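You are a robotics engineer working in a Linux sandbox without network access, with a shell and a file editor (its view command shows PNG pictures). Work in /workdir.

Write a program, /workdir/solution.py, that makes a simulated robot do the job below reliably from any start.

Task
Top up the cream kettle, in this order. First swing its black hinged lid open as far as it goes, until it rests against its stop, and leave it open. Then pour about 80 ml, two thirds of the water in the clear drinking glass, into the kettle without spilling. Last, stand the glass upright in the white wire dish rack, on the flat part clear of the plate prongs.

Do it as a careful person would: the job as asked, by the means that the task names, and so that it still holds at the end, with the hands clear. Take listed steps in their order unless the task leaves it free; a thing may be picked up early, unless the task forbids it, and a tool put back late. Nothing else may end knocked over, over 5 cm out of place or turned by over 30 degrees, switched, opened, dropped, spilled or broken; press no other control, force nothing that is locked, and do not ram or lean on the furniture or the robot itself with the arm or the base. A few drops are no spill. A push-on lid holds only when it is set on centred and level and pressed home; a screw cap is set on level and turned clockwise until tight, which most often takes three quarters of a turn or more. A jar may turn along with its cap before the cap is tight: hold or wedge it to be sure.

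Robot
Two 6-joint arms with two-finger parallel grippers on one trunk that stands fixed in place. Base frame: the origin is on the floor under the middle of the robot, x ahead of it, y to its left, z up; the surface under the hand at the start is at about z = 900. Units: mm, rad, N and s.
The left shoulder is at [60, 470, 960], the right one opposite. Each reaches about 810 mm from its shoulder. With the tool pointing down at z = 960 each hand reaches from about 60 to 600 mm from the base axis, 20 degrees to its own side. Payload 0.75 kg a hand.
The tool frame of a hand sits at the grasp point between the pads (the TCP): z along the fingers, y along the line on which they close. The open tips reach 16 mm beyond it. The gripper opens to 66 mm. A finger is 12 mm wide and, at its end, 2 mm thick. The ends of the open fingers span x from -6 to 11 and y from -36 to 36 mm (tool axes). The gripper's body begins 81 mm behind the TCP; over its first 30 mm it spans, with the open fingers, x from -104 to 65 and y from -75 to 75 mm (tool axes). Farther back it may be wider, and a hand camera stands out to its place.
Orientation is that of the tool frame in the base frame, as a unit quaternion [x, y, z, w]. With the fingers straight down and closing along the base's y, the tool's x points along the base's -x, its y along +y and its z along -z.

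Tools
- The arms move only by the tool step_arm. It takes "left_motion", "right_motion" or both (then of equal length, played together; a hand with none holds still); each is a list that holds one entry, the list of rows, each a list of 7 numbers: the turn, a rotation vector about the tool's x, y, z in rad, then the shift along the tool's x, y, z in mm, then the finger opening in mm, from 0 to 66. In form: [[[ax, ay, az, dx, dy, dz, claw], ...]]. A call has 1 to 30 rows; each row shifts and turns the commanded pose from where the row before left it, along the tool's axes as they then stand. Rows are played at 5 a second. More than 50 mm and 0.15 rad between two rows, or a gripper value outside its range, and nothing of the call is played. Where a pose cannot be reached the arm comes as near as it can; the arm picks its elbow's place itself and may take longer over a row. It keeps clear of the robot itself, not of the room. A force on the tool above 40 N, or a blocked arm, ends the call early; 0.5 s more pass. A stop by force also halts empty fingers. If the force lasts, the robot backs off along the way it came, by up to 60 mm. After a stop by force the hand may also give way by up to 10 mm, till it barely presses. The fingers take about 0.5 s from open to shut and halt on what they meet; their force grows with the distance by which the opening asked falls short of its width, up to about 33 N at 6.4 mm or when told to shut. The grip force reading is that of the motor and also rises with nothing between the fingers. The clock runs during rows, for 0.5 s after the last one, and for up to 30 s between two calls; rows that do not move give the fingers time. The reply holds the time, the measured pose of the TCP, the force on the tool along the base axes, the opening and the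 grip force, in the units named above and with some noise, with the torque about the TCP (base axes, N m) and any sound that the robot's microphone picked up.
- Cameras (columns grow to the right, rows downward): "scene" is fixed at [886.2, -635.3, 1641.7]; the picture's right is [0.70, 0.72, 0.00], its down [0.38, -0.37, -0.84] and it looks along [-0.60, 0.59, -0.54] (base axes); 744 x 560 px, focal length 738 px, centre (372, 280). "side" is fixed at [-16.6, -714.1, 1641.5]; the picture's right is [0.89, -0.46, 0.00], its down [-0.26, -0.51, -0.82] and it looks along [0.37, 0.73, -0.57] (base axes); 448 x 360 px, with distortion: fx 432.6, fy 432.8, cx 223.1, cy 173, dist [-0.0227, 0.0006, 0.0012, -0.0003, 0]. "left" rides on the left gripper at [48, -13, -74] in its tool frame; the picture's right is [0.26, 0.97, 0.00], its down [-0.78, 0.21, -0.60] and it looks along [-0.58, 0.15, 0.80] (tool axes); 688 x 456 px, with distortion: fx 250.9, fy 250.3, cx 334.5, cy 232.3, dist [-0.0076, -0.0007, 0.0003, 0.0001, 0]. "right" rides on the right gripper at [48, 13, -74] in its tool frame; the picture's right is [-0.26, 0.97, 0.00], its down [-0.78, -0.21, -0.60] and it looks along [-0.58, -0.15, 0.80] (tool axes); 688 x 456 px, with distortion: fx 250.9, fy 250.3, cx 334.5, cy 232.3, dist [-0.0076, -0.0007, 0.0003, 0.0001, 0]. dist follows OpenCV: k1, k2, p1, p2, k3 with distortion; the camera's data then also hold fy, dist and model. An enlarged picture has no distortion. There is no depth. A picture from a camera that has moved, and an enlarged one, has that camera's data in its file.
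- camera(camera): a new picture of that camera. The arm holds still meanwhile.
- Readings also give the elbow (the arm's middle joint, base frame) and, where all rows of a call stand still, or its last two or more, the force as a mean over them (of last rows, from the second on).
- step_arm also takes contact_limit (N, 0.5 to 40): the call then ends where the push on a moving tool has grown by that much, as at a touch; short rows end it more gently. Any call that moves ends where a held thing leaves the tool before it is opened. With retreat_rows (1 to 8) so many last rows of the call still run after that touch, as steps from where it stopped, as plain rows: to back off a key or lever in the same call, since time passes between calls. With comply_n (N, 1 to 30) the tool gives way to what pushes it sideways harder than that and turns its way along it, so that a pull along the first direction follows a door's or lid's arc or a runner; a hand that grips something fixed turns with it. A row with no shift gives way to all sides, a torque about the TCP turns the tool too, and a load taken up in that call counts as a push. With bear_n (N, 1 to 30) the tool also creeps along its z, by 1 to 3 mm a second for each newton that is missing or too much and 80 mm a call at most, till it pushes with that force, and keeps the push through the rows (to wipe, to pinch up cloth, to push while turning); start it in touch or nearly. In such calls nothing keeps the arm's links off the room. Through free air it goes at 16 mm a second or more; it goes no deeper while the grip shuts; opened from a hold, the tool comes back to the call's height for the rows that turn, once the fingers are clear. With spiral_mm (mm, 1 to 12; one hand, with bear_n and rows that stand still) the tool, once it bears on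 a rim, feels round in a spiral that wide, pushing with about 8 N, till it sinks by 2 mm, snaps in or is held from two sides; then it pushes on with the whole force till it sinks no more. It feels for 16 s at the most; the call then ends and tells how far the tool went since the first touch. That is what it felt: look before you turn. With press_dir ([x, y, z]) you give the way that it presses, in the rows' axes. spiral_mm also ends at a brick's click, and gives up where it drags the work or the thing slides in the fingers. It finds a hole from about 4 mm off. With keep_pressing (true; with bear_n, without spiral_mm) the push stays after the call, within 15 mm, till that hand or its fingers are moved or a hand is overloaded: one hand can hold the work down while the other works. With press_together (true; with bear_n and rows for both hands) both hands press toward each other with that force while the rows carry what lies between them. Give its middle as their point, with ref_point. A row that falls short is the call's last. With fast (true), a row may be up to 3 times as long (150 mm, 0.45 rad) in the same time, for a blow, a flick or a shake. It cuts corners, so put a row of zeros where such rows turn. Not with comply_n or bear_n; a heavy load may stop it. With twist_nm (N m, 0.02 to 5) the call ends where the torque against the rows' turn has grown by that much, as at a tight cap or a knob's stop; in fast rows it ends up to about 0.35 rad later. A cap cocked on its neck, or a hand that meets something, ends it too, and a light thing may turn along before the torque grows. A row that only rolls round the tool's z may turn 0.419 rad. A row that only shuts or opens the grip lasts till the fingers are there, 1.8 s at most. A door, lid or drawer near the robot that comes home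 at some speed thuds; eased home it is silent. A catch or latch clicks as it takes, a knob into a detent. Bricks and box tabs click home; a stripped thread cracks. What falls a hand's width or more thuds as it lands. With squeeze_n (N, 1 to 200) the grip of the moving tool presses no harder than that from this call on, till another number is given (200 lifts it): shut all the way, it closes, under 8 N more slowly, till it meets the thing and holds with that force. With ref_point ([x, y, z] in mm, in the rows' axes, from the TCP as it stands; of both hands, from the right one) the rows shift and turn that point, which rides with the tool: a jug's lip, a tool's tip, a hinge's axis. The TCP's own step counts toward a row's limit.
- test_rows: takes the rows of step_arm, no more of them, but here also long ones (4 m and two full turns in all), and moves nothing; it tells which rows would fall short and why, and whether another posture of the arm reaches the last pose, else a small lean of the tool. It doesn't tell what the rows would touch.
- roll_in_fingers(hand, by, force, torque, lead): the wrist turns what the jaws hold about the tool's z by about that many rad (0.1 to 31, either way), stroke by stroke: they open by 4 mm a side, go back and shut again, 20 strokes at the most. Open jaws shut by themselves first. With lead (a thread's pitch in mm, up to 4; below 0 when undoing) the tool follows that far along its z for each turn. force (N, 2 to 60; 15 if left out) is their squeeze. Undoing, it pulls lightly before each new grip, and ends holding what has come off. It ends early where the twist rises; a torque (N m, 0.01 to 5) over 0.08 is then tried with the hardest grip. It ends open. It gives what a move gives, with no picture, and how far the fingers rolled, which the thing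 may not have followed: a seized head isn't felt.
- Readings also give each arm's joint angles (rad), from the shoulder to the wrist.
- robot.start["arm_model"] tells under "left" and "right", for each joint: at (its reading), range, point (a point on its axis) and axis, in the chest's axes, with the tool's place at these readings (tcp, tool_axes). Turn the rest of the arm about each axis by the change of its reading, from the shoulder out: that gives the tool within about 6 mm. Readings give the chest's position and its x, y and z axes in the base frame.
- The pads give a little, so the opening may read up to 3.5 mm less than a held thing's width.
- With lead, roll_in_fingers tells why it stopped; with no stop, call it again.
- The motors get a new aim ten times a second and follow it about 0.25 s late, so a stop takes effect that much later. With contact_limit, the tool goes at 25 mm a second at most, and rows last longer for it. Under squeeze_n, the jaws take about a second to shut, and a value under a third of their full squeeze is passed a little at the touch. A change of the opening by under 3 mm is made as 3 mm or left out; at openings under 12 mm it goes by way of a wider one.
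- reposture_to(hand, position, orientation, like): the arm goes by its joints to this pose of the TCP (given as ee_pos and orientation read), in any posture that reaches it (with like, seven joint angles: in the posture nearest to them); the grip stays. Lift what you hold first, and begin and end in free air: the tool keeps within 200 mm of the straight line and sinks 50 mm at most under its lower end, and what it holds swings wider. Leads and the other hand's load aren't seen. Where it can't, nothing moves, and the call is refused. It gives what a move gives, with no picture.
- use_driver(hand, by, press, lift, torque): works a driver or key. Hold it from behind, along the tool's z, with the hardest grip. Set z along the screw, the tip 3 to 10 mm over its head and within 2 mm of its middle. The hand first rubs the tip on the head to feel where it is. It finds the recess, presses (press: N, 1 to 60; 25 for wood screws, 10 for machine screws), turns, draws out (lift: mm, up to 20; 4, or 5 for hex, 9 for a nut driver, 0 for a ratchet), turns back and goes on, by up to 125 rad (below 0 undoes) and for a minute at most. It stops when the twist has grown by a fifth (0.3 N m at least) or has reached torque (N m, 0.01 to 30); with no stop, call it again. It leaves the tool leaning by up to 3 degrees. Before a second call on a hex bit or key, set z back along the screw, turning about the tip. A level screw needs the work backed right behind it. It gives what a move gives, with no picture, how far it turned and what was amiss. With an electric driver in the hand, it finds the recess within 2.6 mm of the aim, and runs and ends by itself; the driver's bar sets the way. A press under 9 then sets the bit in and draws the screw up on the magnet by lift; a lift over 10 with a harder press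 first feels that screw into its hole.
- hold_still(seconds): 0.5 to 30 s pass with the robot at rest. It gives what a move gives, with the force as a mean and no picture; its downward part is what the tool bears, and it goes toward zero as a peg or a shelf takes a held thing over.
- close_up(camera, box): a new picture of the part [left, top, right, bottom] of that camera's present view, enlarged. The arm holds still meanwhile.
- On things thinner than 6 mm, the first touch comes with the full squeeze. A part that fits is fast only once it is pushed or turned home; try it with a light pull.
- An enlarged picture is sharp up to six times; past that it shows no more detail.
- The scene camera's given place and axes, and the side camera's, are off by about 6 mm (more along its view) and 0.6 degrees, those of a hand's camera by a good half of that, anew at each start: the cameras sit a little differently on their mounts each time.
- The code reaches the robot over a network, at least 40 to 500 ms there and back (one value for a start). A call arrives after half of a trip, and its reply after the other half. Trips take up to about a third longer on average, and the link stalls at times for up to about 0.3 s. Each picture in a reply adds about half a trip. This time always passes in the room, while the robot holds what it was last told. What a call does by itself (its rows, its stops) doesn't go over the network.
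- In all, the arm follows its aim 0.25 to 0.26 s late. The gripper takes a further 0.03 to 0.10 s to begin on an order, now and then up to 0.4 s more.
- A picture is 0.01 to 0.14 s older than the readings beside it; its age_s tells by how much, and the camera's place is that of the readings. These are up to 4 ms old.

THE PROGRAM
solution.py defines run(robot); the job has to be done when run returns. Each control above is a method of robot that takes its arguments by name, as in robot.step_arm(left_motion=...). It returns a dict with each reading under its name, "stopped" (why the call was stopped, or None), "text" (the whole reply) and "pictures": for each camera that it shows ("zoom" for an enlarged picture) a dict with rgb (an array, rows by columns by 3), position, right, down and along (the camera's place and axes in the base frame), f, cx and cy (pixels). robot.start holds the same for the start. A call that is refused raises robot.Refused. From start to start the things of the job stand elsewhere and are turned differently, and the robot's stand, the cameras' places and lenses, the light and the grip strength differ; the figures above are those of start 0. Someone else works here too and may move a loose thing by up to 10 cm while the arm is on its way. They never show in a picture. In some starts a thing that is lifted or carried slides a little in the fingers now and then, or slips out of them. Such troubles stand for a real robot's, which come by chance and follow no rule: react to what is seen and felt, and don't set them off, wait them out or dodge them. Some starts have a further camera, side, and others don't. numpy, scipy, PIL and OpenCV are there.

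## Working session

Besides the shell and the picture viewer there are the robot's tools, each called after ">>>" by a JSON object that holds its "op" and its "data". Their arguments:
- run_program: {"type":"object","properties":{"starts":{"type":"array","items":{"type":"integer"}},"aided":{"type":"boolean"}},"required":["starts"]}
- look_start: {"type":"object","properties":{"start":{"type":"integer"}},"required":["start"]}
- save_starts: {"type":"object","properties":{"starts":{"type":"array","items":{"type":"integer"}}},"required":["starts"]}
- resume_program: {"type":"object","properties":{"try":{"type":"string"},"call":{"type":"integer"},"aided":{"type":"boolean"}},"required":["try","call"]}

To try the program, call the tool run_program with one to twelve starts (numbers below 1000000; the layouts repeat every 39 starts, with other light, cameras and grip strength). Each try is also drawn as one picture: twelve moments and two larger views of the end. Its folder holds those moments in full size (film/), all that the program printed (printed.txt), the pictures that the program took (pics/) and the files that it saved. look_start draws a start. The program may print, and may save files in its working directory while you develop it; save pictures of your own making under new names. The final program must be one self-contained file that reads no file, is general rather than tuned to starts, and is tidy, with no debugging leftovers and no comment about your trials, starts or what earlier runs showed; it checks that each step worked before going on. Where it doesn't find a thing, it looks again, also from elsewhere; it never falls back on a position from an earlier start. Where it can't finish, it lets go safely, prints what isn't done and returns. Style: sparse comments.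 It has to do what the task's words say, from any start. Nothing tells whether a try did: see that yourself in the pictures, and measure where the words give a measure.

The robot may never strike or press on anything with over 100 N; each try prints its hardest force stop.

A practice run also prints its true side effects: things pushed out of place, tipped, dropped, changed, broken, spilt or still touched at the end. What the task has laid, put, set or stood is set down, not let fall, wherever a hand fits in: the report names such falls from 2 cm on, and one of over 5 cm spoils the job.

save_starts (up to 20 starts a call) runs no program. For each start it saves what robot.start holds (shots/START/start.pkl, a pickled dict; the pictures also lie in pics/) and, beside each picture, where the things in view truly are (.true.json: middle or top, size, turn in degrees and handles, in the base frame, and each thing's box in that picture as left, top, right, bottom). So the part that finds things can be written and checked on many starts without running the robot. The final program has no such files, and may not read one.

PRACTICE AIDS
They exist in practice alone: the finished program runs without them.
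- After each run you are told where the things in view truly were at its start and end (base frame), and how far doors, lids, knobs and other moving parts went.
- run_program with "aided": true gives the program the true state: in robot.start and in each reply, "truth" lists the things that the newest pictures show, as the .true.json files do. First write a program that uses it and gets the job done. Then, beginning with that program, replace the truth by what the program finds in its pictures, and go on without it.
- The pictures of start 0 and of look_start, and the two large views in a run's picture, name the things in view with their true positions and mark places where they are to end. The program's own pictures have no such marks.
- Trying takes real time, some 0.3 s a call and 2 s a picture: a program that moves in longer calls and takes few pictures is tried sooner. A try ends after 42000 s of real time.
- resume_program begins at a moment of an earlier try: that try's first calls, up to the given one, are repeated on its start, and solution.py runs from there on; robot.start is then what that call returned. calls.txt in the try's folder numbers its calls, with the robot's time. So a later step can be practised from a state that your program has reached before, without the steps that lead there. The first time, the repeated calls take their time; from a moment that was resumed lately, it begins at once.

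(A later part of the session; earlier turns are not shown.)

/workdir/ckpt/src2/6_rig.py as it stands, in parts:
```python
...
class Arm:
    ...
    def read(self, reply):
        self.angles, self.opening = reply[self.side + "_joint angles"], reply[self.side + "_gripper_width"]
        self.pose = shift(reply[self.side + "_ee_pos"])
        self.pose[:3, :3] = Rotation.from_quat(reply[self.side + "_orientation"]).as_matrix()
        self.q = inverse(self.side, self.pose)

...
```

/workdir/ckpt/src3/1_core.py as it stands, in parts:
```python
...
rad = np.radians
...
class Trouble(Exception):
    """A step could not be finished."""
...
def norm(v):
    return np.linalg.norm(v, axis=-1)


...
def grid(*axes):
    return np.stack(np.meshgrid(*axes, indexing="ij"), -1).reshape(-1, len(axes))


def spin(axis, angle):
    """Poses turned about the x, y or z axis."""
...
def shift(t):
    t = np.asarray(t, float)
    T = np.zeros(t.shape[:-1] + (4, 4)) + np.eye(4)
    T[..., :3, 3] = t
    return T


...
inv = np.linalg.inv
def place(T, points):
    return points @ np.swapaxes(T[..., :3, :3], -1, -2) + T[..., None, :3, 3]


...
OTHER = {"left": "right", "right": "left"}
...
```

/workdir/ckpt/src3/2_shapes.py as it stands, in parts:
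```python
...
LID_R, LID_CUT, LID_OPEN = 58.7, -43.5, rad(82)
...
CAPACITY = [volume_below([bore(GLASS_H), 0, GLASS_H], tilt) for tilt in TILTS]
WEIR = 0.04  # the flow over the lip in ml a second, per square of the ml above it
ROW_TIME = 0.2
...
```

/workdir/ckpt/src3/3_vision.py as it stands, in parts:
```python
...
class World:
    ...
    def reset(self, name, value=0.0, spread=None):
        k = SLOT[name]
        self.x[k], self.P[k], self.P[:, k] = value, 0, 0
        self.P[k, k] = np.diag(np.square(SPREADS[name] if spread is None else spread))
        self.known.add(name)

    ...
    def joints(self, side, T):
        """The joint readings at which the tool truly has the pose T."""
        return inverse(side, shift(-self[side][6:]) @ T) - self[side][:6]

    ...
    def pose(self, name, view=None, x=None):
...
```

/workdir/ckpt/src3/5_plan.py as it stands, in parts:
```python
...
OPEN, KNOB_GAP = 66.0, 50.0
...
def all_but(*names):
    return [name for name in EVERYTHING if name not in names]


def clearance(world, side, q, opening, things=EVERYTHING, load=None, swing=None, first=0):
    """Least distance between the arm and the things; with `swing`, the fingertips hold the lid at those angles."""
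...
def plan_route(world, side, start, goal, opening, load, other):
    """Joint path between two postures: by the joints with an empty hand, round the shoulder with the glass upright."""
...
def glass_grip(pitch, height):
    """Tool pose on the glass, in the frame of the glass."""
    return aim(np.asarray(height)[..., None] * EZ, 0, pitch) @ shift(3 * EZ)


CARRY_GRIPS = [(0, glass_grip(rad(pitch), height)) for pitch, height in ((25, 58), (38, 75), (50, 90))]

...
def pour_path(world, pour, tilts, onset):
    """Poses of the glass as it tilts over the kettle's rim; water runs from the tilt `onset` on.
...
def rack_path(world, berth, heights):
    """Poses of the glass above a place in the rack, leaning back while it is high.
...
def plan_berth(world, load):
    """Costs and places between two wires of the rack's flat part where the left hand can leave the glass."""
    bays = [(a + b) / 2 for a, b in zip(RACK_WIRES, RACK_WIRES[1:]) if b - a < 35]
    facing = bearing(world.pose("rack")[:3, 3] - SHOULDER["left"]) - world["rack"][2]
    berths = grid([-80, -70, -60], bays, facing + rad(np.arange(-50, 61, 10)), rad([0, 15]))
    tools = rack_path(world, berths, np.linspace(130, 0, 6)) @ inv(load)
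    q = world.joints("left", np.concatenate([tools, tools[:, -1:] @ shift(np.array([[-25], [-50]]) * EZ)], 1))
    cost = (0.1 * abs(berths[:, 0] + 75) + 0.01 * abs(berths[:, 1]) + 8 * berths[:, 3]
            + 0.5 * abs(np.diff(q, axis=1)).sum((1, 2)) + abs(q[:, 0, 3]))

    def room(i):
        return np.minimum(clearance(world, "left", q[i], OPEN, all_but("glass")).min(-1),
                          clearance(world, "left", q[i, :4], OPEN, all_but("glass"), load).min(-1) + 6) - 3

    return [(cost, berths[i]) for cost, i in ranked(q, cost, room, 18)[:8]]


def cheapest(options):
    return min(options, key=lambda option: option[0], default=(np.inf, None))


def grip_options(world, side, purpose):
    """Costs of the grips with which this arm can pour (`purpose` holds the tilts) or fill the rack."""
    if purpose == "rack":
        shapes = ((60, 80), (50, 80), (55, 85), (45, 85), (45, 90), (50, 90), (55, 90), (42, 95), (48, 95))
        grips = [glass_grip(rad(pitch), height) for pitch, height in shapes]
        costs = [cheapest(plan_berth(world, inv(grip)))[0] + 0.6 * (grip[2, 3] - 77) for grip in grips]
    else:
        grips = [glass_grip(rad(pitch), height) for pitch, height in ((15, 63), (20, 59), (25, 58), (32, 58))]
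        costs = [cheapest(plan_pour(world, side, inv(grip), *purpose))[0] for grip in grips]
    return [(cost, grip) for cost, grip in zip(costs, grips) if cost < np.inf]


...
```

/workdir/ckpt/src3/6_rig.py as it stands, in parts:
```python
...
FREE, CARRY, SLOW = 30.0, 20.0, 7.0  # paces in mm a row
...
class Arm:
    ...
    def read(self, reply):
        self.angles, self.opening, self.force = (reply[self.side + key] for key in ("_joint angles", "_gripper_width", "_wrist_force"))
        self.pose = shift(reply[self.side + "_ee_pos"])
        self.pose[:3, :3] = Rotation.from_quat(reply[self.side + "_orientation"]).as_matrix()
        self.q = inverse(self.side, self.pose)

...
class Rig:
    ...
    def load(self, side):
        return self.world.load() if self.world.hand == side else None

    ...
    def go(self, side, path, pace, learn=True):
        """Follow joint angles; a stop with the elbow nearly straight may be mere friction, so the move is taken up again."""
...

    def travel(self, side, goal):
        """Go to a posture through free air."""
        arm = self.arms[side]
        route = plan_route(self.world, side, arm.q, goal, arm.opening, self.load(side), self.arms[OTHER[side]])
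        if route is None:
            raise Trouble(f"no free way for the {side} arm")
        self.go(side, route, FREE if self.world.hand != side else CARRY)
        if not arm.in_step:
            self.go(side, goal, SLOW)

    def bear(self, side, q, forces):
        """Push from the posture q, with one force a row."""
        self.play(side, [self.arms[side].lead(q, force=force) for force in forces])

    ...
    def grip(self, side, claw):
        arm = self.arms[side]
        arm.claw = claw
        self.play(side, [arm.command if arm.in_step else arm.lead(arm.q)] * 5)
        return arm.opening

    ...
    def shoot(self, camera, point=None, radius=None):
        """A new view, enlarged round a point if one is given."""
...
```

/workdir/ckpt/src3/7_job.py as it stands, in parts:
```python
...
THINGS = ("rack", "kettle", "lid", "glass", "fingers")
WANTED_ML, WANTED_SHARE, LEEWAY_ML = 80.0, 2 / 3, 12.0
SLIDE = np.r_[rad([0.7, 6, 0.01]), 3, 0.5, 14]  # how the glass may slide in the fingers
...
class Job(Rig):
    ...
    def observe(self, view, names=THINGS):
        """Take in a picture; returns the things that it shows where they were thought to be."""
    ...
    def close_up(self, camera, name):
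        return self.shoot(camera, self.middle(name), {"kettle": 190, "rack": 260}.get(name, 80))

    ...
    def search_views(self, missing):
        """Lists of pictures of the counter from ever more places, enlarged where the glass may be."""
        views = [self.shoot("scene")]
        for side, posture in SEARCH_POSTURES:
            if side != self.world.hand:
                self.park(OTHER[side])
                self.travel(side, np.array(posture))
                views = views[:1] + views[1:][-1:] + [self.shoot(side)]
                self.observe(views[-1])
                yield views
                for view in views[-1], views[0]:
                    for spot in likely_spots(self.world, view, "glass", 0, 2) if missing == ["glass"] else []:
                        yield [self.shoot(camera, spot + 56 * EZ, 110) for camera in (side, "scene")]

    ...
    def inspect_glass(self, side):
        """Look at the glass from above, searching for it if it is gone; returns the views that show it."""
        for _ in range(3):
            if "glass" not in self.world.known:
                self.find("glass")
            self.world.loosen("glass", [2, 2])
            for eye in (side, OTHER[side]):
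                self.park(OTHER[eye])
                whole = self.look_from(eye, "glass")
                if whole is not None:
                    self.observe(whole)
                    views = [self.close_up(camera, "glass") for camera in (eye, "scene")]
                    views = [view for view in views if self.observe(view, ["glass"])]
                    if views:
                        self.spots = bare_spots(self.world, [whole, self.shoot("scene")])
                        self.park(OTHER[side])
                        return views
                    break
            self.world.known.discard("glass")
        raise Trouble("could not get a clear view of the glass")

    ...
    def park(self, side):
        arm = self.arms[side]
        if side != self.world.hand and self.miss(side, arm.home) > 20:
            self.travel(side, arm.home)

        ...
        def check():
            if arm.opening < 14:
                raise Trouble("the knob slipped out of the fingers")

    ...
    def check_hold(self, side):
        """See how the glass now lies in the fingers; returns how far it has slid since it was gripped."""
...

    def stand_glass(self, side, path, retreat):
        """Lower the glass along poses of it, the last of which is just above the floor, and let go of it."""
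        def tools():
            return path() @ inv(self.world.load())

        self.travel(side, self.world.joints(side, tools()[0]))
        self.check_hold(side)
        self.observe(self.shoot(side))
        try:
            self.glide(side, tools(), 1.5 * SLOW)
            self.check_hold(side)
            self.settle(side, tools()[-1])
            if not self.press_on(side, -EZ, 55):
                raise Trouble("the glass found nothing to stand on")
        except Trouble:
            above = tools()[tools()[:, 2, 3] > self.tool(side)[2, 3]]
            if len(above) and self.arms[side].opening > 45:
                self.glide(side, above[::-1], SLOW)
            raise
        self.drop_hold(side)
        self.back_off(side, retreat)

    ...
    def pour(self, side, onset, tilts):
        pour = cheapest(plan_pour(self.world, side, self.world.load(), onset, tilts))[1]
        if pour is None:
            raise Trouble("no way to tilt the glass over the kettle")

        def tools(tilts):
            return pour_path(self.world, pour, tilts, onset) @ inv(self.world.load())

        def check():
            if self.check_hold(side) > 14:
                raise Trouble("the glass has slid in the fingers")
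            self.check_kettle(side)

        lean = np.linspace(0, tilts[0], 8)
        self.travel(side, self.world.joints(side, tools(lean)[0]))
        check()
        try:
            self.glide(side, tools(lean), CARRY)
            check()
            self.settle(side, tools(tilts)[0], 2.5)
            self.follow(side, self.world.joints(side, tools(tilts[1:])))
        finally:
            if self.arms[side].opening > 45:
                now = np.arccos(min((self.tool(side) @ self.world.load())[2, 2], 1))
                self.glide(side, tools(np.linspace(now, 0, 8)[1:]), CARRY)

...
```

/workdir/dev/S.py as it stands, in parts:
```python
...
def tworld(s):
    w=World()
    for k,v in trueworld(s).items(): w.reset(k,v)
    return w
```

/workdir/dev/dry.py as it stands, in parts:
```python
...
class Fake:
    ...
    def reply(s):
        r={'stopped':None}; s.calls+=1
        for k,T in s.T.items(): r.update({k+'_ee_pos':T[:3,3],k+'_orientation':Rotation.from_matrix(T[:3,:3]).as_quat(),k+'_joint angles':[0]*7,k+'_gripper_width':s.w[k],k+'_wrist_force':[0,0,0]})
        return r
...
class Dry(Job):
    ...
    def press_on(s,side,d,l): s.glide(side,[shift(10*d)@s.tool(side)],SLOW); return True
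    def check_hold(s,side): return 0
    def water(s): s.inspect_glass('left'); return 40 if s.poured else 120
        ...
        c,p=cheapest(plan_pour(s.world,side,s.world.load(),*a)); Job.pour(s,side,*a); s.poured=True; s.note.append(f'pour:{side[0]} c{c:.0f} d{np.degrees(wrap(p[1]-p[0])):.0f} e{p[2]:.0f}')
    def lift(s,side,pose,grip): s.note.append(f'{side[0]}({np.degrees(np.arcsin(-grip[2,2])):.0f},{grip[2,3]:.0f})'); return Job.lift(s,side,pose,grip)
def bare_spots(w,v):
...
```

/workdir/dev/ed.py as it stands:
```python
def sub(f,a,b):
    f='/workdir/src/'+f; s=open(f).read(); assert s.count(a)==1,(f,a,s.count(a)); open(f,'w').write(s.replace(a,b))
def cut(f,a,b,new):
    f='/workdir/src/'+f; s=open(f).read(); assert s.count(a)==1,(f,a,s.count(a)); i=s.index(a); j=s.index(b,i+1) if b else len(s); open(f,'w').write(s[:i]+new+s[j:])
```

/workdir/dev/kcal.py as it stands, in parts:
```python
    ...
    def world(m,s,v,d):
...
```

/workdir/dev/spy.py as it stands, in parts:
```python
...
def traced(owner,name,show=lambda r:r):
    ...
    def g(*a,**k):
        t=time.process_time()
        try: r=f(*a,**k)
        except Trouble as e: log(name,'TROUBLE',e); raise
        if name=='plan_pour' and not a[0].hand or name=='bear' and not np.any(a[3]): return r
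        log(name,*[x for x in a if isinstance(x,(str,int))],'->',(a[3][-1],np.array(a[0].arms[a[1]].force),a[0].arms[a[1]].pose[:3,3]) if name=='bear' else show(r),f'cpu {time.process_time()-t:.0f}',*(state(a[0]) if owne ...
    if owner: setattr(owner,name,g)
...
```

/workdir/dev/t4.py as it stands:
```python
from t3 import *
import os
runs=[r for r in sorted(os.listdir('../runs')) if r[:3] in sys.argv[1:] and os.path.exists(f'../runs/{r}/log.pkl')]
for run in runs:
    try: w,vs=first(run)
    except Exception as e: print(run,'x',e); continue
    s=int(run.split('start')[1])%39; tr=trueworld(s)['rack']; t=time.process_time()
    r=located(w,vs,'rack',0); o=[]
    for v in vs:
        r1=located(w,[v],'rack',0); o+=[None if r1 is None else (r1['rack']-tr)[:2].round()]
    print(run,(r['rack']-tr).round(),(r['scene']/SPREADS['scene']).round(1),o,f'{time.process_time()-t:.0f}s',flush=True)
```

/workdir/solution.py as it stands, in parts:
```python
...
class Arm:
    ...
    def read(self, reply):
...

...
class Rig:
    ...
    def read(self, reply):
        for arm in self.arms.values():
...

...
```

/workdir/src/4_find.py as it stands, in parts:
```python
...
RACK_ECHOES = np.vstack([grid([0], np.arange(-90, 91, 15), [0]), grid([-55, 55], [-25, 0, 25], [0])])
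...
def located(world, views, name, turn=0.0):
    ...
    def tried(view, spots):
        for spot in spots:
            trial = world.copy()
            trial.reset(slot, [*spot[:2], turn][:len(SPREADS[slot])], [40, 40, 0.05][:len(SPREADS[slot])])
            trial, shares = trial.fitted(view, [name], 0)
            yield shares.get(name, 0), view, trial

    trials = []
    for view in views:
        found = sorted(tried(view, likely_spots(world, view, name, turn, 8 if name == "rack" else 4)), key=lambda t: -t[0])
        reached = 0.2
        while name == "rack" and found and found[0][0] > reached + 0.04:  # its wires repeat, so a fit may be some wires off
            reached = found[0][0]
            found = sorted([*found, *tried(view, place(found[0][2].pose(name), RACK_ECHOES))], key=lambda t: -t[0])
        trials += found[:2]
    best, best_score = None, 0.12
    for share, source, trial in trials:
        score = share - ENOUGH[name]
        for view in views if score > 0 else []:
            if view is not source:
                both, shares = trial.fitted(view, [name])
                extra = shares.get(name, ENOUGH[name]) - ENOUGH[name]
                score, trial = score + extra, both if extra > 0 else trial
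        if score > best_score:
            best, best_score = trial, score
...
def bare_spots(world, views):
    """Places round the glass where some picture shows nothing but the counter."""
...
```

```bash
cd /workdir/dev && cat > e1.py <<'E'
from ed import *
sub('4_find.py','yield shares.get(name, 0), view, trial','yield shares.get(name, 0), spot, view, trial')
sub('4_find.py','place(found[0][2].pose(name), RACK_ECHOES)','place(shift(found[0][1]) @ spin(2, turn), RACK_ECHOES)')
sub('4_find.py','for share, source, trial in trials','for share, _, source, trial in trials')
E
python e1.py; (python t4.py 012 013 > /tmp/a.txt & python t4.py 018 > /tmp/b.txt; wait; cat /tmp/a.txt /tmp/b.txt | sed 's/array//g')
```

```text
012_start0 [-8. -4.  0.] [-1.1  0.6 -0.3  0.3 -0.3  0. ] [([-11.,  -7.]), None] 13s
012_start13 [-4. -3.  0.] [-0.   0.3 -0.8 -0.2  0.5  0.3] [([-3., -0.]), ([-1.,  1.])] 28s
012_start2 [8. 9. 0.] [-0.3 -0.6  0.1  0.   0.3 -0.5] [([11., 11.]), ([ 7., 10.])] 54s
012_start9 [4. 6. 0.] [-0.2  0.9 -0.6 -0.5 -0.1 -0.4] [([1., 5.]), ([ -0., -17.])] 48s
013_start1 [4. 0. 0.] [-0.3 -0.   0.3  0.3 -0.1 -0.1] [([5., 3.]), ([ 2., -6.])] 22s
013_start2 [8. 9. 0.] [-0.3 -0.6  0.1  0.   0.3 -0.5] [([11., 12.]), ([ 7., 10.])] 41s
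013_start3 [3. 1. 0.] [ 1.2 -0.5  0.6  0.2 -0.3  0.5] [([4., 6.]), ([ 2., -3.])] 25s
013_start4 [3. 4. 0.] [ 0.7  0.2 -0.3 -0.5  1.   0.7] [([ 1., -3.]), ([-1., -4.])] 35s
013_start5 [-2. -0.  0.] [-0.6  0.1  0.3  0.2  0.4 -0.5] [([-8.,  4.]), ([1., 6.])] 26s
013_start6 [ 2.  1. -0.] [-0.3  0.7  0.7  0.6  0.4  0.2] [([-11.,  -2.]), ([4., 3.])] 31s
018_start1 [4. 0. 0.] [-0.3 -0.   0.3  0.3 -0.1 -0.1] [([5., 3.]), ([ 2., -8.])] 18s
018_start10 [ 4. -2.  0.] [ 0.1 -0.9  0.5 -0.4 -0.3 -0. ] [([ 0., -1.]), ([ 7., -2.])] 57s
018_start11 [-9.  5.  0.] [ 0.4 -0.5  1.4  0.5  0.5  0. ] [([-14.,  10.]), None] 21s
018_start13 [-5. -3.  0.] [-0.   0.2 -0.8 -0.2  0.5  0.3] [([-3., -0.]), ([-0.,  1.])] 29s
018_start14 [ 1. -4. -0.] [-0.2  0.6 -0.1  0.3  0.1 -0.5] [([-3.,  2.]), ([ 3., -3.])] 36s
018_start15 [ 2.  1. -0.] [-0.4  0.9 -0.5 -0.   0.3 -0.1] [([-3.,  4.]), None] 27s
018_start16 [-4. -2.  0.] [-1.   0.3 -0.1 -0.   0.5 -0.9] [([-10.,   2.]), ([-1., -7.])] 24s
018_start17 [ 6.  1. -0.] [ 0.6 -0.4 -0.2 -0.3  0.1 -0.1] [([14., -3.]), ([ 3., -5.])] 26s
018_start18 [-1. -1.  0.] [-1.9 -0.3  0.   0.1  1.3  0.7] [([5., 4.]), ([1., 8.])] 54s
018_start19 [-0.  3.  0.] [-0.5  0.2 -0.1  0.2  0.3 -0.3] [([1., 6.]), ([-1., -1.])] 31s
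018_start20 [-1. -2. -0.] [-0.7 -0.5  0.7  0.1  0.4  0.7] [([-3., -1.]), ([-2., -9.])] 14s
018_start28 [3. 3. 0.] [ 0.3  0.1  0.2  0.3  0.4 -0.3] [([6., 2.]), ([-2., -2.])] 15s
```

```bash
cd /workdir/dev && cat > e1.py <<'E'
from ed import *
sub('2_shapes.py','WEIR = 0.04 ','WEIR = 0.036 ')
sub('7_job.py','80.0, 2 / 3, 12.0','80.0, 2 / 3, 15.0')
sub('7_job.py','''                    views = [self.close_up(camera, "glass") for camera in (eye, "scene")]
                    views = [view for view in views if self.observe(view, ["glass"])]
                    if views:
                        self.spots = bare_spots(self.world, [whole, self.shoot("scene")])
                        self.park(OTHER[side])
                        return views
                    break
''','''                    near, far = (self.close_up(camera, "glass") for camera in (eye, "scene"))
                    if self.observe(near, ["glass"]):
                        views = [near, far] if self.observe(far, ["glass"]) else [near]
                        self.spots = bare_spots(self.world, [whole, self.shoot("scene")])
                        self.park(OTHER[side])
                        return views
                    break
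''')
sub('7_job.py','''        views = [self.shoot("scene")]
        for side, posture''','''        views = [self.shoot("scene")]
        self.world.reset("scene")
        self.observe(views[0])
        for side, posture''')
cut('5_plan.py','        shapes = ((60, 80)','    else:','''        shapes = ((70, 55), (65, 55), (60, 56), (60, 63), (55, 63), (68, 70), (50, 70), (65, 78), (58, 80), (55, 86), (48, 90))
        grips = [glass_grip(rad(pitch), height) for pitch, height in shapes]
        costs = [cheapest(plan_berth(world, inv(grip)))[0] + 1.3 * (grip[2, 3] - 52) for grip in grips]  # a deep grip is safer
''')
sub('5_plan.py','grid([-80, -70, -60], bays','grid([-95, -80, -65, -52], bays')
sub('5_plan.py','((25, 58), (38, 75), (50, 90))','((25, 58), (38, 58), (52, 57), (65, 55))')
sub('7_job.py','''    def stand_glass(self''','''    def carry(self, side, pose):
        """Bring the held glass to a pose, stopping on the way to see whether it has slid."""
        for share in (0.35, 1):
            self.travel(side, self.world.joints(side, pose @ inv(self.world.load())), share)
            slid = self.check_hold(side)
        return slid

    def stand_glass(self''')
sub('7_job.py','''        self.travel(side, self.world.joints(side, tools()[0]))
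        self.check_hold(side)
''','''        self.carry(side, path()[0])
''')
sub('7_job.py','''        self.travel(side, self.world.joints(side, tools(lean)[0]))
        check()
''','''        self.carry(side, pour_path(self.world, pour, lean, onset)[0])
        check()
''')
sub('6_rig.py','''    def travel(self, side, goal):
        """Go to a posture through free air."""''','''    def travel(self, side, goal, share=1):
        """Go to a posture through free air, or a share of the way."""''')
sub('6_rig.py','''        self.go(side, route, FREE if self.world.hand != side else CARRY)
        if not arm.in_step:
            self.go(side, goal, SLOW)''','''        route = route[:int(share * len(route))]
        self.go(side, route, FREE if self.world.hand != side else CARRY)
        if not arm.in_step:
            self.go(side, route[-1], SLOW)''')
E
python e1.py; cd ..; grep -n "def pour" -A28 src/7_job.py | head -40
```

```text
439:    def pour(self, side, onset, tilts):
440-        pour = cheapest(plan_pour(self.world, side, self.world.load(), onset, tilts))[1]
441-        if pour is None:
442-            raise Trouble("no way to tilt the glass over the kettle")
443-
444-        def tools(tilts):
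445-            return pour_path(self.world, pour, tilts, onset) @ inv(self.world.load())
446-
447-        def check():
448-            if self.check_hold(side) > 14:
449-                raise Trouble("the glass has slid in the fingers")
450-            self.check_kettle(side)
451-
452-        lean = np.linspace(0, tilts[0], 8)
453-        self.carry(side, pour_path(self.world, pour, lean, onset)[0])
454-        check()
455-        try:
456-            self.glide(side, tools(lean), CARRY)
457-            check()
458-            self.settle(side, tools(tilts)[0], 2.5)
459-            self.follow(side, self.world.joints(side, tools(tilts[1:])))
460-        finally:
461-            if self.arms[side].opening > 45:
462-                now = np.arccos(min((self.tool(side) @ self.world.load())[2, 2], 1))
463-                self.glide(side, tools(np.linspace(now, 0, 8)[1:]), CARRY)
464-
465-    def rack_glass(self):
466-        if self.world.floor == COUNTER:
467-            self.fetch("rack", ["left"])
```

```bash
cd /workdir/dev && cat > e1.py <<'E'
from ed import *
cut('6_rig.py','    def travel(','    def bear(','''    def route(self, side, goal):
        arm = self.arms[side]
        route = plan_route(self.world, side, arm.q, goal, arm.opening, self.load(side), self.arms[OTHER[side]])
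        if route is None:
            raise Trouble(f"no free way for the {side} arm")
        return route

    def travel(self, side, goal):
        """Go to a posture through free air."""
        self.go(side, self.route(side, goal), FREE if self.world.hand != side else CARRY)
        if not self.arms[side].in_step:
            self.go(side, goal, SLOW)

''')
cut('7_job.py','    def carry(','    def stand_glass','''    def carry(self, side, pose):
        """Bring the held glass to a pose; once it is up, see that it has not slid before taking it over anything."""
        load = self.world.load()
        way = self.route(side, self.world.joints(side, pose @ inv(load)))
        self.go(side, way[:12], CARRY)
        self.check_hold(side)
        if norm((self.world.load() - load)[:3, 3]) > 8:
            self.travel(side, self.world.joints(side, pose @ inv(self.world.load())))
        else:
            self.go(side, way[12:], CARRY)

''')
sub('7_job.py','''        self.carry(side, path()[0])
''','''        self.carry(side, path()[0])
        self.check_hold(side)
''')
sub('6_rig.py','''self.angles, self.opening, self.force = (reply[self.side + key] for key in ("_joint angles", "_gripper_width", "_wrist_force"))''',
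'''self.angles, self.opening = reply[self.side + "_joint angles"], reply[self.side + "_gripper_width"]''')
E
python e1.py; sed -i 's/np.array(a\[0\].arms\[a\[1\]\].force),//' spy.py; sed -i "s/def check_hold(s,side): return 0/def check_hold(s,side): return 0/" dry.py
sed -i 's/    def lift(s,side,pose,grip)/    def stand_glass(s,side,path,r):\n        if r<60: c,b=cheapest(plan_berth(s.world,s.world.load())); s.note.append(f"berth c{c:.0f} {b[:2]} {np.degrees(b[2:]).round()}")\n        Job.stand_glass(s,side,path,r)\n&/' dry.py
(python dry.py $(seq 0 2 38) > /tmp/a.txt 2>&1 & python dry.py $(seq 1 2 37) > /tmp/b.txt 2>&1; wait; cat /tmp/a.txt /tmp/b.txt | sort -n | cut -c1-200)
```

```text
0 ok lid:r l(32,56) pour:l c9 d-75 e18 l(65,52) berth c18 [-52. 100.] [-43.  15.] rack=33@52 looks4 rows896 room0.18 cpu22
1 ok lid:r l(32,56) pour:l c9 d-75 e18 l(70,52) berth c13 [-52. 100.] [25. 15.] rack=33@52 rackT=31@56 looks4 rows879 room0.18 cpu21
2 ok lid:r l(25,57) pour:l c9 d-45 e8 l(65,52) berth c13 [-52. 130.] [31. 15.] rack=32@54 looks4 rows876 room0.18 cpu22
3 ok lid:l l(15,62) pour:l c23 d-75 e45 l(70,52) berth c13 [-52. 100.] [25. 15.] rack=33@52 rackT=31@56 looks4 rows949 room0.18 cpu28
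4 ok lid:l r(20,58) pour:r c10 d60 e18 l(65,52) berth c18 [-52. 100.] [-43.  15.] swin=34@50 set_=30@58 rack=33@52 looks4 rows984 room0.18 cpu15
5 ok lid:r l(20,58) pour:l c13 d-60 e18 l(65,52) berth c9 [-52. 130.] [30. 15.] looks4 rows887 room0.18 cpu22
6 ok lid:l l(65,52) r(15,62) pour:r c9 d45 e8 l(70,52) berth c13 [-52. 100.] [25. 15.] rack=33@52 rackT=31@56 looks4 rows1105 room0.18 cpu17
7 ok lid:l l(15,62) pour:l c16 d-60 e30 l(70,52) berth c13 [-52. 100.] [25. 15.] pour=30@58 rack=33@52 rackT=31@56 looks4 rows877 room0.18 cpu24
8 ok lid:l l(15,62) pour:l c19 d-60 e30 l(60,53) berth c29 [-52. 130.] [31. 15.] pour=32@54 set_=32@54 rack=38@44 rackT=31@55 looks4 rows813 room0.18 cpu23
9 ok lid:r l(25,57) pour:l c11 d-60 e18 l(65,52) berth c13 [-52. 130.] [31. 15.] rack=32@54 looks4 rows857 room0.18 cpu19
10 ok lid:l l(65,52) r(32,56) pour:r c8 d45 e8 l(65,52) berth c14 [-52. 130.] [25. 15.] looks4 rows1058 room0.18 cpu18
11 ok lid:r l(32,56) pour:l c8 d-45 e8 l(70,52) berth c13 [-52. 100.] [25. 15.] rack=33@52 rackT=31@56 looks4 rows874 room0.18 cpu20
12 ok lid:r l(32,56) pour:l c9 d-75 e18 l(70,52) berth c13 [-52. 100.] [25. 15.] rack=33@52 rackT=31@56 looks4 rows828 room0.18 cpu17
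13 ok lid:l l(15,62) pour:l c22 d-75 e45 l(60,53) berth c33 [-52. 100.] [-50.  15.] swin=30@58 pour=32@54 rack=39@42 rackT=32@54 looks4 rows938 room0.18 cpu20
14 ok lid:l l(15,62) pour:l c43 d75 e45 l(70,52) berth c13 [-52. 100.] [25. 15.] pour=35@49 set_=35@49 rack=33@52 rackT=31@56 looks4 rows899 room0.18 cpu22
15 ok lid:r l(32,56) pour:l c8 d45 e8 l(70,52) berth c13 [-52. 100.] [25. 15.] rack=33@52 rackT=31@56 looks4 rows932 room0.18 cpu23
16 ok lid:r l(20,58) pour:l c16 d-75 e18 l(65,52) berth c13 [-52. 130.] [31. 15.] pour=33@52 set_=30@58 rack=32@54 looks4 rows981 room0.18 cpu18
17 ok lid:r l(32,56) pour:l c9 d-75 e18 l(55,84) berth c37 [-80. 130.] [-3. 15.] rack=39@42 rackT=30@58 looks4 rows855 room0.18 cpu10
18 ok lid:l l(15,62) pour:l c31 d75 e45 l(70,52) berth c13 [-52. 100.] [25. 15.] pour=34@50 set_=34@50 rack=33@52 rackT=31@56 looks4 rows911 room0.18 cpu24
19 ok lid:l r(32,56) pour:r c8 d45 e8 l(65,52) berth c18 [-52. 100.] [-43.  15.] swin=31@56 rack=33@52 looks4 rows991 room0.18 cpu12
20 ok lid:r l(32,56) pour:l c9 d-75 e18 l(60,53) berth c48 [-52. 130.] [23. 15.] rack=40@41 rackT=33@52 looks4 rows920 room0.18 cpu23
21 ok lid:r l(25,57) pour:l c10 d60 e18 l(70,52) berth c13 [-52. 100.] [25. 15.] pour=30@58 rack=33@52 rackT=31@56 looks4 rows939 room0.18 cpu20
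22 ok lid:r l(32,56) pour:l c10 d60 e8 l(70,52) berth c13 [-52. 100.] [25. 15.] rack=33@52 rackT=31@56 looks4 rows975 room0.18 cpu27
23 ok lid:l l(65,52) r(20,58) pour:r c8 d45 e8 l(65,52) berth c13 [-52. 130.] [31. 15.] pour=30@58 rack=32@54 looks4 rows1149 room0.15 cpu21
24 ok lid:r l(25,57) pour:l c14 d-60 e30 l(70,52) berth c13 [-52. 100.] [25. 15.] rack=33@52 rackT=31@56 looks4 rows876 room0.05 cpu25
25 ok lid:l l(15,62) pour:l c11 d45 e18 l(60,53) berth c29 [-52. 130.] [31. 15.] rack=38@44 rackT=31@55 looks4 rows938 room0.18 cpu23
26 ok lid:r l(32,56) pour:l c8 d-45 e8 l(65,52) berth c9 [-52. 130.] [30. 15.] looks4 rows870 room0.18 cpu29
27 ok lid:r l(15,62) pour:l c11 d-45 e18 l(70,52) berth c13 [-52. 100.] [25. 15.] rack=33@52 rackT=31@56 looks4 rows883 room0.18 cpu20
28 ok lid:l l(15,62) pour:l c19 d60 e30 l(48,88) berth c41 [-80. 130.] [-10.  15.] pour=32@54 set_=30@58 rack=35@49 looks4 rows931 room0.18 cpu11
29 ok lid:r l(32,56) pour:l c9 d-60 e8 l(65,52) berth c18 [-52. 100.] [-43.  15.] rack=33@52 looks4 rows883 room0.18 cpu19
30 ok lid:r l(25,57) pour:l c8 d45 e8 l(65,52) berth c9 [-52. 130.] [30. 15.] looks4 rows920 room0.18 cpu19
31 ok lid:l l(65,52) r(25,57) pour:r c10 d45 e8 l(60,53) berth c48 [-52. 130.] [23. 15.] swin=31@56 rack=40@41 rackT=33@52 looks4 rows1085 room0.14 cpu16
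32 ok lid:r l(25,57) pour:l c12 d75 e18 l(65,52) berth c13 [-52. 130.] [31. 15.] rack=32@54 looks4 rows995 room0.18 cpu23
33 ok lid:l l(15,62) pour:l c14 d-60 e30 l(65,52) berth c9 [-52. 130.] [30. 15.] looks4 rows816 room0.18 cpu25
34 ok lid:l l(65,52) r(15,62) pour:r c8 d45 e8 l(65,52) berth c13 [-52. 130.] [31. 15.] rack=32@54 looks4 rows1067 room0.18 cpu17
35 ok lid:l l(65,52) r(15,62) pour:r c9 d45 e8 l(70,52) berth c13 [-52. 100.] [25. 15.] rack=33@52 rackT=31@56 looks4 rows1086 room0.18 cpu19
36 ok lid:r l(25,57) pour:l c13 d75 e30 l(70,52) berth c13 [-52. 100.] [25. 15.] rack=33@52 rackT=31@56 looks4 rows1009 room0.18 cpu28
37 ok lid:r l(32,56) pour:l c9 d-75 e18 l(70,52) berth c13 [-52. 100.] [25. 15.] rack=33@52 rackT=31@56 looks4 rows878 room0.18 cpu27
38 ok lid:r l(15,62) pour:l c30 d-75 e18 l(60,53) berth c48 [-52. 130.] [23. 15.] pour=41@40 set_=34@50 rack=40@41 rackT=33@52 looks4 rows931 room0.18 cpu32
```

```bash
cd /workdir/dev && cat > e1.py <<'E'
from ed import *
sub('5_plan.py','grid([-95, -80, -65, -52], bays, facing + rad(np.arange(-50, 61, 10)), rad([0, 15]))','grid([-95, -80, -68, -57], bays, facing + rad(np.arange(-50, 61, 10)), rad([0, 14, 26]))')
E
python e1.py; cat > t5.py <<'E'
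from S import *
for s in map(int,sys.argv[1:]):
    w=tworld(s); w.reset('lid',LID_OPEN); print(s,w['rack'])
    for p,h in ((70, 55), (65, 55), (60, 56), (60, 63), (55, 63), (68, 70), (50, 70), (65, 78), (58, 80), (55, 86), (48, 90)):
        load=inv(glass_grip(rad(p),h)); c,b=cheapest(plan_berth(w,load))
        if b is None: continue
        hs=np.linspace(130,0,6); q=w.joints('left',rack_path(w,b,hs)@inv(load))
        print(f'  {p},{h}: c{c:.0f} tot{c+1.3*(h-55):.0f}',b[:2],np.degrees(b[2:]).round(),'elbow',np.degrees(q[:,2]).round(),'gap',clearance(w,'left',q,OPEN,all_but('glass')).round(),clearance(w,'left',q[:4],OPEN,all_but('glass'),load).round())
E
python t5.py 1 0 13 8 20 17 28
```

```text
1 [678. 310.   0.]
  70,55: c13 tot13 [-57. 130.] [35. 14.] elbow [58. 56. 54. 53. 55. 60.] gap [80. 62. 43. 35. 24. 17.] [58. 51. 32. 27.]
  65,55: c12 tot12 [-57. 130.] [35. 14.] elbow [64. 62. 60. 59. 62. 66.] gap [81. 61. 43. 35. 24. 16.] [58. 51. 32. 27.]
  60,56: c23 tot24 [-57. 130.] [35. 14.] elbow [69. 68. 66. 65. 67. 71.] gap [82. 62. 43. 35. 20. 10.] [58. 51. 32. 27.]
  60,63: c13 tot23 [-57. 130.] [35. 14.] elbow [68. 66. 65. 63. 66. 70.] gap [87. 67. 46. 35. 24. 15.] [58. 51. 32. 27.]
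  55,63: c22 tot33 [-57.  10.] [-65.  14.] elbow [55. 55. 54. 54. 57. 61.] gap [87. 70. 52. 33. 15. 11.] [66. 49. 31. 26.]
  68,70: c10 tot30 [-57. 100.] [25. 14.] elbow [61. 59. 56. 54. 56. 61.] gap [92. 79. 67. 49. 33. 20.] [58. 54. 32. 26.]
  50,70: c18 tot37 [-57.  10.] [-65.  14.] elbow [59. 59. 58. 58. 60. 65.] gap [88. 73. 55. 38. 18. 12.] [66. 49. 31. 26.]
  65,78: c8 tot38 [-57. 130.] [25. 14.] elbow [66. 64. 61. 58. 61. 66.] gap [98. 76. 53. 36. 30. 20.] [58. 50. 33. 27.]
  58,80: c8 tot41 [-57. 130.] [35. 14.] elbow [67. 65. 64. 62. 65. 69.] gap [100.  81.  57.  39.  32.  18.] [58. 51. 32. 27.]
  55,86: c7 tot48 [-57. 130.] [35. 14.] elbow [69. 67. 66. 65. 67. 71.] gap [101.  86.  61.  42.  34.  18.] [58. 51. 32. 27.]
  48,90: c10 tot56 [-57.  10.] [-55.  14.] elbow [68. 67. 65. 64. 66. 70.] gap [99. 84. 68. 52. 33. 15.] [62. 51. 31. 25.]
0 [678. 210.   0.]
  70,55: c23 tot23 [-57. 100.] [-43.  26.] elbow [75. 68. 59. 50. 49. 54.] gap [73. 60. 48. 34. 23. 14.] [58. 54. 32. 25.]
  65,55: c23 tot23 [-57. 130.] [37. 26.] elbow [62. 58. 53. 48. 49. 54.] gap [72. 58. 45. 35. 24. 15.] [57. 52. 33. 27.]
  60,56: c26 tot28 [-57. 100.] [-53.  14.] elbow [63. 61. 59. 57. 59. 64.] gap [81. 65. 48. 30. 17.  9.] [62. 51. 31. 25.]
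  60,63: c15 tot25 [-57. 100.] [-53.  14.] elbow [62. 60. 57. 56. 58. 62.] gap [86. 71. 54. 35. 18. 14.] [62. 51. 31. 25.]
  55,63: c24 tot35 [-57.  70.] [-63.  14.] elbow [57. 56. 54. 53. 56. 60.] gap [87. 70. 52. 33. 15. 11.] [65. 50. 31. 26.]
  68,70: c18 tot37 [-57. 100.] [-43.  26.] elbow [76. 69. 60. 50. 49. 54.] gap [83. 69. 58. 45. 26. 20.] [58. 54. 32. 25.]
  50,70: c19 tot39 [-57.  70.] [-63.  14.] elbow [61. 60. 58. 57. 60. 64.] gap [87. 72. 55. 38. 18. 12.] [65. 50. 31. 26.]
  65,78: c12 tot42 [-80. 100.] [-3. 14.] elbow [72. 69. 65. 63. 64. 69.] gap [93. 76. 66. 52. 35. 13.] [36. 32. 39. 39.]
  58,80: c12 tot45 [-57. 100.] [-53.  14.] elbow [61. 59. 56. 55. 57. 62.] gap [97. 82. 67. 50. 27. 17.] [62. 51. 31. 25.]
  55,86: c11 tot51 [-57. 100.] [-53.  14.] elbow [63. 61. 59. 57. 60. 64.] gap [98. 87. 71. 53. 32. 17.] [62. 51. 31. 25.]
  48,90: c13 tot58 [-57.  70.] [-53.  14.] elbow [70. 68. 65. 63. 65. 69.] gap [100.  84.  67.  51.  31.  14.] [62. 51. 31. 25.]
13 [678. 110.   0.]
  70,55: c46 tot46 [-95. 130.] [-0. 14.] elbow [63. 60. 56. 53. 56. 60.] gap [68. 50. 34. 24. 12.  4.] [26. 18. 25. 24.]
  65,55: c41 tot41 [-57. 100.] [-50.  26.] elbow [71. 63. 52. 40. 38. 45.] gap [72. 59. 45. 31. 19. 14.] [60. 53. 32. 25.]
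  60,56: c36 tot37 [-57. 100.] [-50.  14.] elbow [58. 55. 50. 46. 48. 53.] gap [81. 65. 48. 30. 18.  9.] [61. 52. 31. 25.]
  60,63: c28 tot38 [-57. 100.] [-50.  26.] elbow [76. 68. 59. 48. 47. 52.] gap [71. 61. 48. 36. 19. 13.] [60. 53. 32. 25.]
  55,63: c31 tot41 [-57. 100.] [-50.  14.] elbow [64. 61. 56. 53. 55. 60.] gap [87. 69. 51. 35. 18. 10.] [61. 52. 31. 25.]
  68,70: c34 tot53 [-80. 130.] [-0. 26.] elbow [78. 70. 61. 50. 49. 55.] gap [79. 61. 42. 31. 19.  9.] [33. 32. 35. 31.]
  50,70: c29 tot49 [-57.  70.] [-60.  14.] elbow [58. 55. 51. 48. 50. 55.] gap [87. 70. 54. 37. 19. 11.] [64. 50. 31. 26.]
  65,78: c24 tot54 [-80. 100.] [-10.  14.] elbow [60. 56. 50. 46. 48. 54.] gap [91. 74. 64. 49. 31. 13.] [36. 33. 40. 39.]
  58,80: c23 tot56 [-57. 100.] [-50.  26.] elbow [77. 69. 59. 48. 46. 52.] gap [83. 73. 62. 48. 28. 16.] [60. 53. 32. 25.]
  55,86: c18 tot58 [-57. 100.] [-50.  14.] elbow [60. 56. 52. 48. 50. 56.] gap [97. 87. 71. 53. 32. 17.] [61. 52. 31. 25.]
  48,90: c20 tot66 [-57. 100.] [-50.  14.] elbow [68. 65. 61. 58. 60. 64.] gap [99. 84. 67. 50. 30. 11.] [61. 52. 31. 25.]
8 [728. 360.   0.]
  70,55: c45 tot45 [-95. 100.] [ 1. 14.] elbow [68. 64. 59. 56. 58. 62.] gap [68. 52. 43. 29. 16.  4.] [26. 18. 25. 24.]
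  65,55: c34 tot34 [-57. 130.] [31. 26.] elbow [71. 63. 54. 43. 41. 47.] gap [73. 59. 42. 34. 23. 14.] [56. 51. 33. 27.]
  60,56: c34 tot35 [-57. 130.] [31. 14.] elbow [59. 55. 51. 48. 50. 55.] gap [83. 60. 41. 33. 19. 10.] [58. 50. 32. 27.]
  60,63: c32 tot43 [-57. 130.] [31. 14.] elbow [57. 54. 50. 46. 49. 54.] gap [88. 65. 44. 34. 24. 10.] [58. 50. 32. 27.]
  55,63: c39 tot50 [-57. 130.] [41. 26.] elbow [71. 65. 58. 51. 50. 55.] gap [62. 52. 44. 33. 19. 10.] [58. 52. 33. 27.]
  68,70: c31 tot50 [-80. 100.] [ 1. 14.] elbow [63. 59. 53. 49. 51. 56.] gap [86. 71. 62. 48. 34.  9.] [36. 32. 39. 39.]
  50,70: c38 tot58 [-57. 130.] [41. 14.] elbow [60. 58. 55. 53. 56. 60.] gap [86. 68. 51. 37. 20.  8.] [59. 51. 32. 27.]
  65,78: c17 tot47 [-80. 100.] [ 1. 14.] elbow [66. 62. 57. 53. 54. 60.] gap [93. 77. 67. 53. 37. 13.] [36. 32. 39. 39.]
  58,80: c23 tot56 [-57. 130.] [31. 26.] elbow [76. 69. 59. 50. 48. 54.] gap [85. 74. 57. 39. 32. 15.] [56. 51. 33. 27.]
  55,86: c20 tot60 [-57. 130.] [31. 14.] elbow [60. 57. 53. 49. 52. 57.] gap [97. 84. 60. 40. 33. 14.] [58. 50. 32. 27.]
  48,90: c19 tot64 [-57. 130.] [41. 14.] elbow [58. 56. 54. 52. 54. 59.] gap [94. 84. 66. 45. 34. 14.] [59. 51. 32. 27.]
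20 [728. 260.   0.]
  70,55: c51 tot51 [-95. 130.] [ 3. 14.] elbow [65. 61. 56. 53. 55. 60.] gap [68. 51. 34. 25. 13.  3.] [26. 18. 25. 24.]
  65,55: c62 tot62 [-57. 130.] [23. 26.] elbow [69. 61. 50. 39. 37. 44.] gap [74. 57. 39. 31. 21.  7.] [56. 50. 34. 27.]
  60,56: c45 tot46 [-57. 130.] [33. 26.] elbow [64. 58. 50. 40. 40. 46.] gap [65. 54. 43. 34. 21. 11.] [57. 52. 33. 27.]
  60,63: c45 tot55 [-57. 130.] [33. 26.] elbow [64. 57. 48. 38. 38. 45.] gap [72. 61. 47. 35. 25. 12.] [57. 52. 33. 27.]
  55,63: c46 tot57 [-57. 100.] [-47.  26.] elbow [70. 63. 55. 47. 46. 52.] gap [62. 52. 42. 32. 17.  8.] [59. 52. 32. 25.]
  68,70: c35 tot55 [-80. 130.] [ 3. 26.] elbow [81. 72. 61. 50. 47. 53.] gap [78. 62. 43. 31. 20.  9.] [33. 32. 35. 31.]
  50,70: c42 tot62 [-57.  70.] [-57.  26.] elbow [62. 57. 50. 42. 42. 48.] gap [60. 51. 43. 35. 19. 10.] [60. 51. 32. 26.]
  65,78: c22 tot52 [-80. 100.] [-7. 14.] elbow [63. 58. 52. 48. 49. 55.] gap [92. 75. 65. 50. 32. 13.] [36. 33. 39. 39.]
  58,80: c30 tot62 [-80. 100.] [-7. 14.] elbow [72. 68. 63. 60. 61. 66.] gap [95. 78. 63. 47. 29.  7.] [36. 33. 39. 39.]
  55,86: c22 tot63 [-80. 100.] [-7. 14.] elbow [75. 71. 66. 63. 64. 69.] gap [100.  83.  67.  50.  31.   9.] [36. 33. 39. 39.]
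  48,90: c32 tot78 [-80.  40.] [-7. 14.] elbow [78. 74. 70. 66. 68. 72.] gap [103.  87.  68.  49.  27.   6.] [36. 33. 39. 39.]
17 [778. 310.   0.]
  65,78: c70 tot100 [-95. 130.] [-3. 26.] elbow [77. 66. 53. 37. 33. 41.] gap [82. 63. 48. 33. 21.  7.] [23. 17. 22. 22.]
  58,80: c51 tot84 [-80. 130.] [-3. 26.] elbow [80. 70. 58. 44. 41. 48.] gap [87. 70. 50. 34. 21.  7.] [33. 32. 35. 34.]
  55,86: c37 tot77 [-80. 130.] [-3. 14.] elbow [62. 57. 50. 44. 46. 52.] gap [97. 77. 55. 37. 24.  9.] [36. 32. 39. 37.]
  48,90: c36 tot82 [-80. 130.] [-3. 14.] elbow [71. 66. 61. 57. 58. 62.] gap [100.  81.  59.  40.  25.   6.] [36. 32. 39. 39.]
28 [778. 210.   0.]
  58,80: c66 tot99 [-95. 130.] [ 0. 26.] elbow [79. 69. 57. 44. 41. 47.] gap [85. 66. 50. 34. 22.  3.] [23. 17. 22. 22.]
  55,86: c51 tot91 [-95. 130.] [ 0. 14.] elbow [61. 56. 49. 44. 46. 52.] gap [97. 77. 55. 37. 25.  5.] [26. 18. 25. 24.]
  48,90: c42 tot87 [-80. 130.] [-10.  14.] elbow [67. 62. 56. 51. 52. 57.] gap [98. 81. 59. 41. 23.  5.] [36. 33. 40. 39.]
```

```bash
cd /workdir && cat src/*.py dev/spy.py > solution.py && python -c "import ast;ast.parse(open('solution.py').read())"
```

```text
(no output)
```

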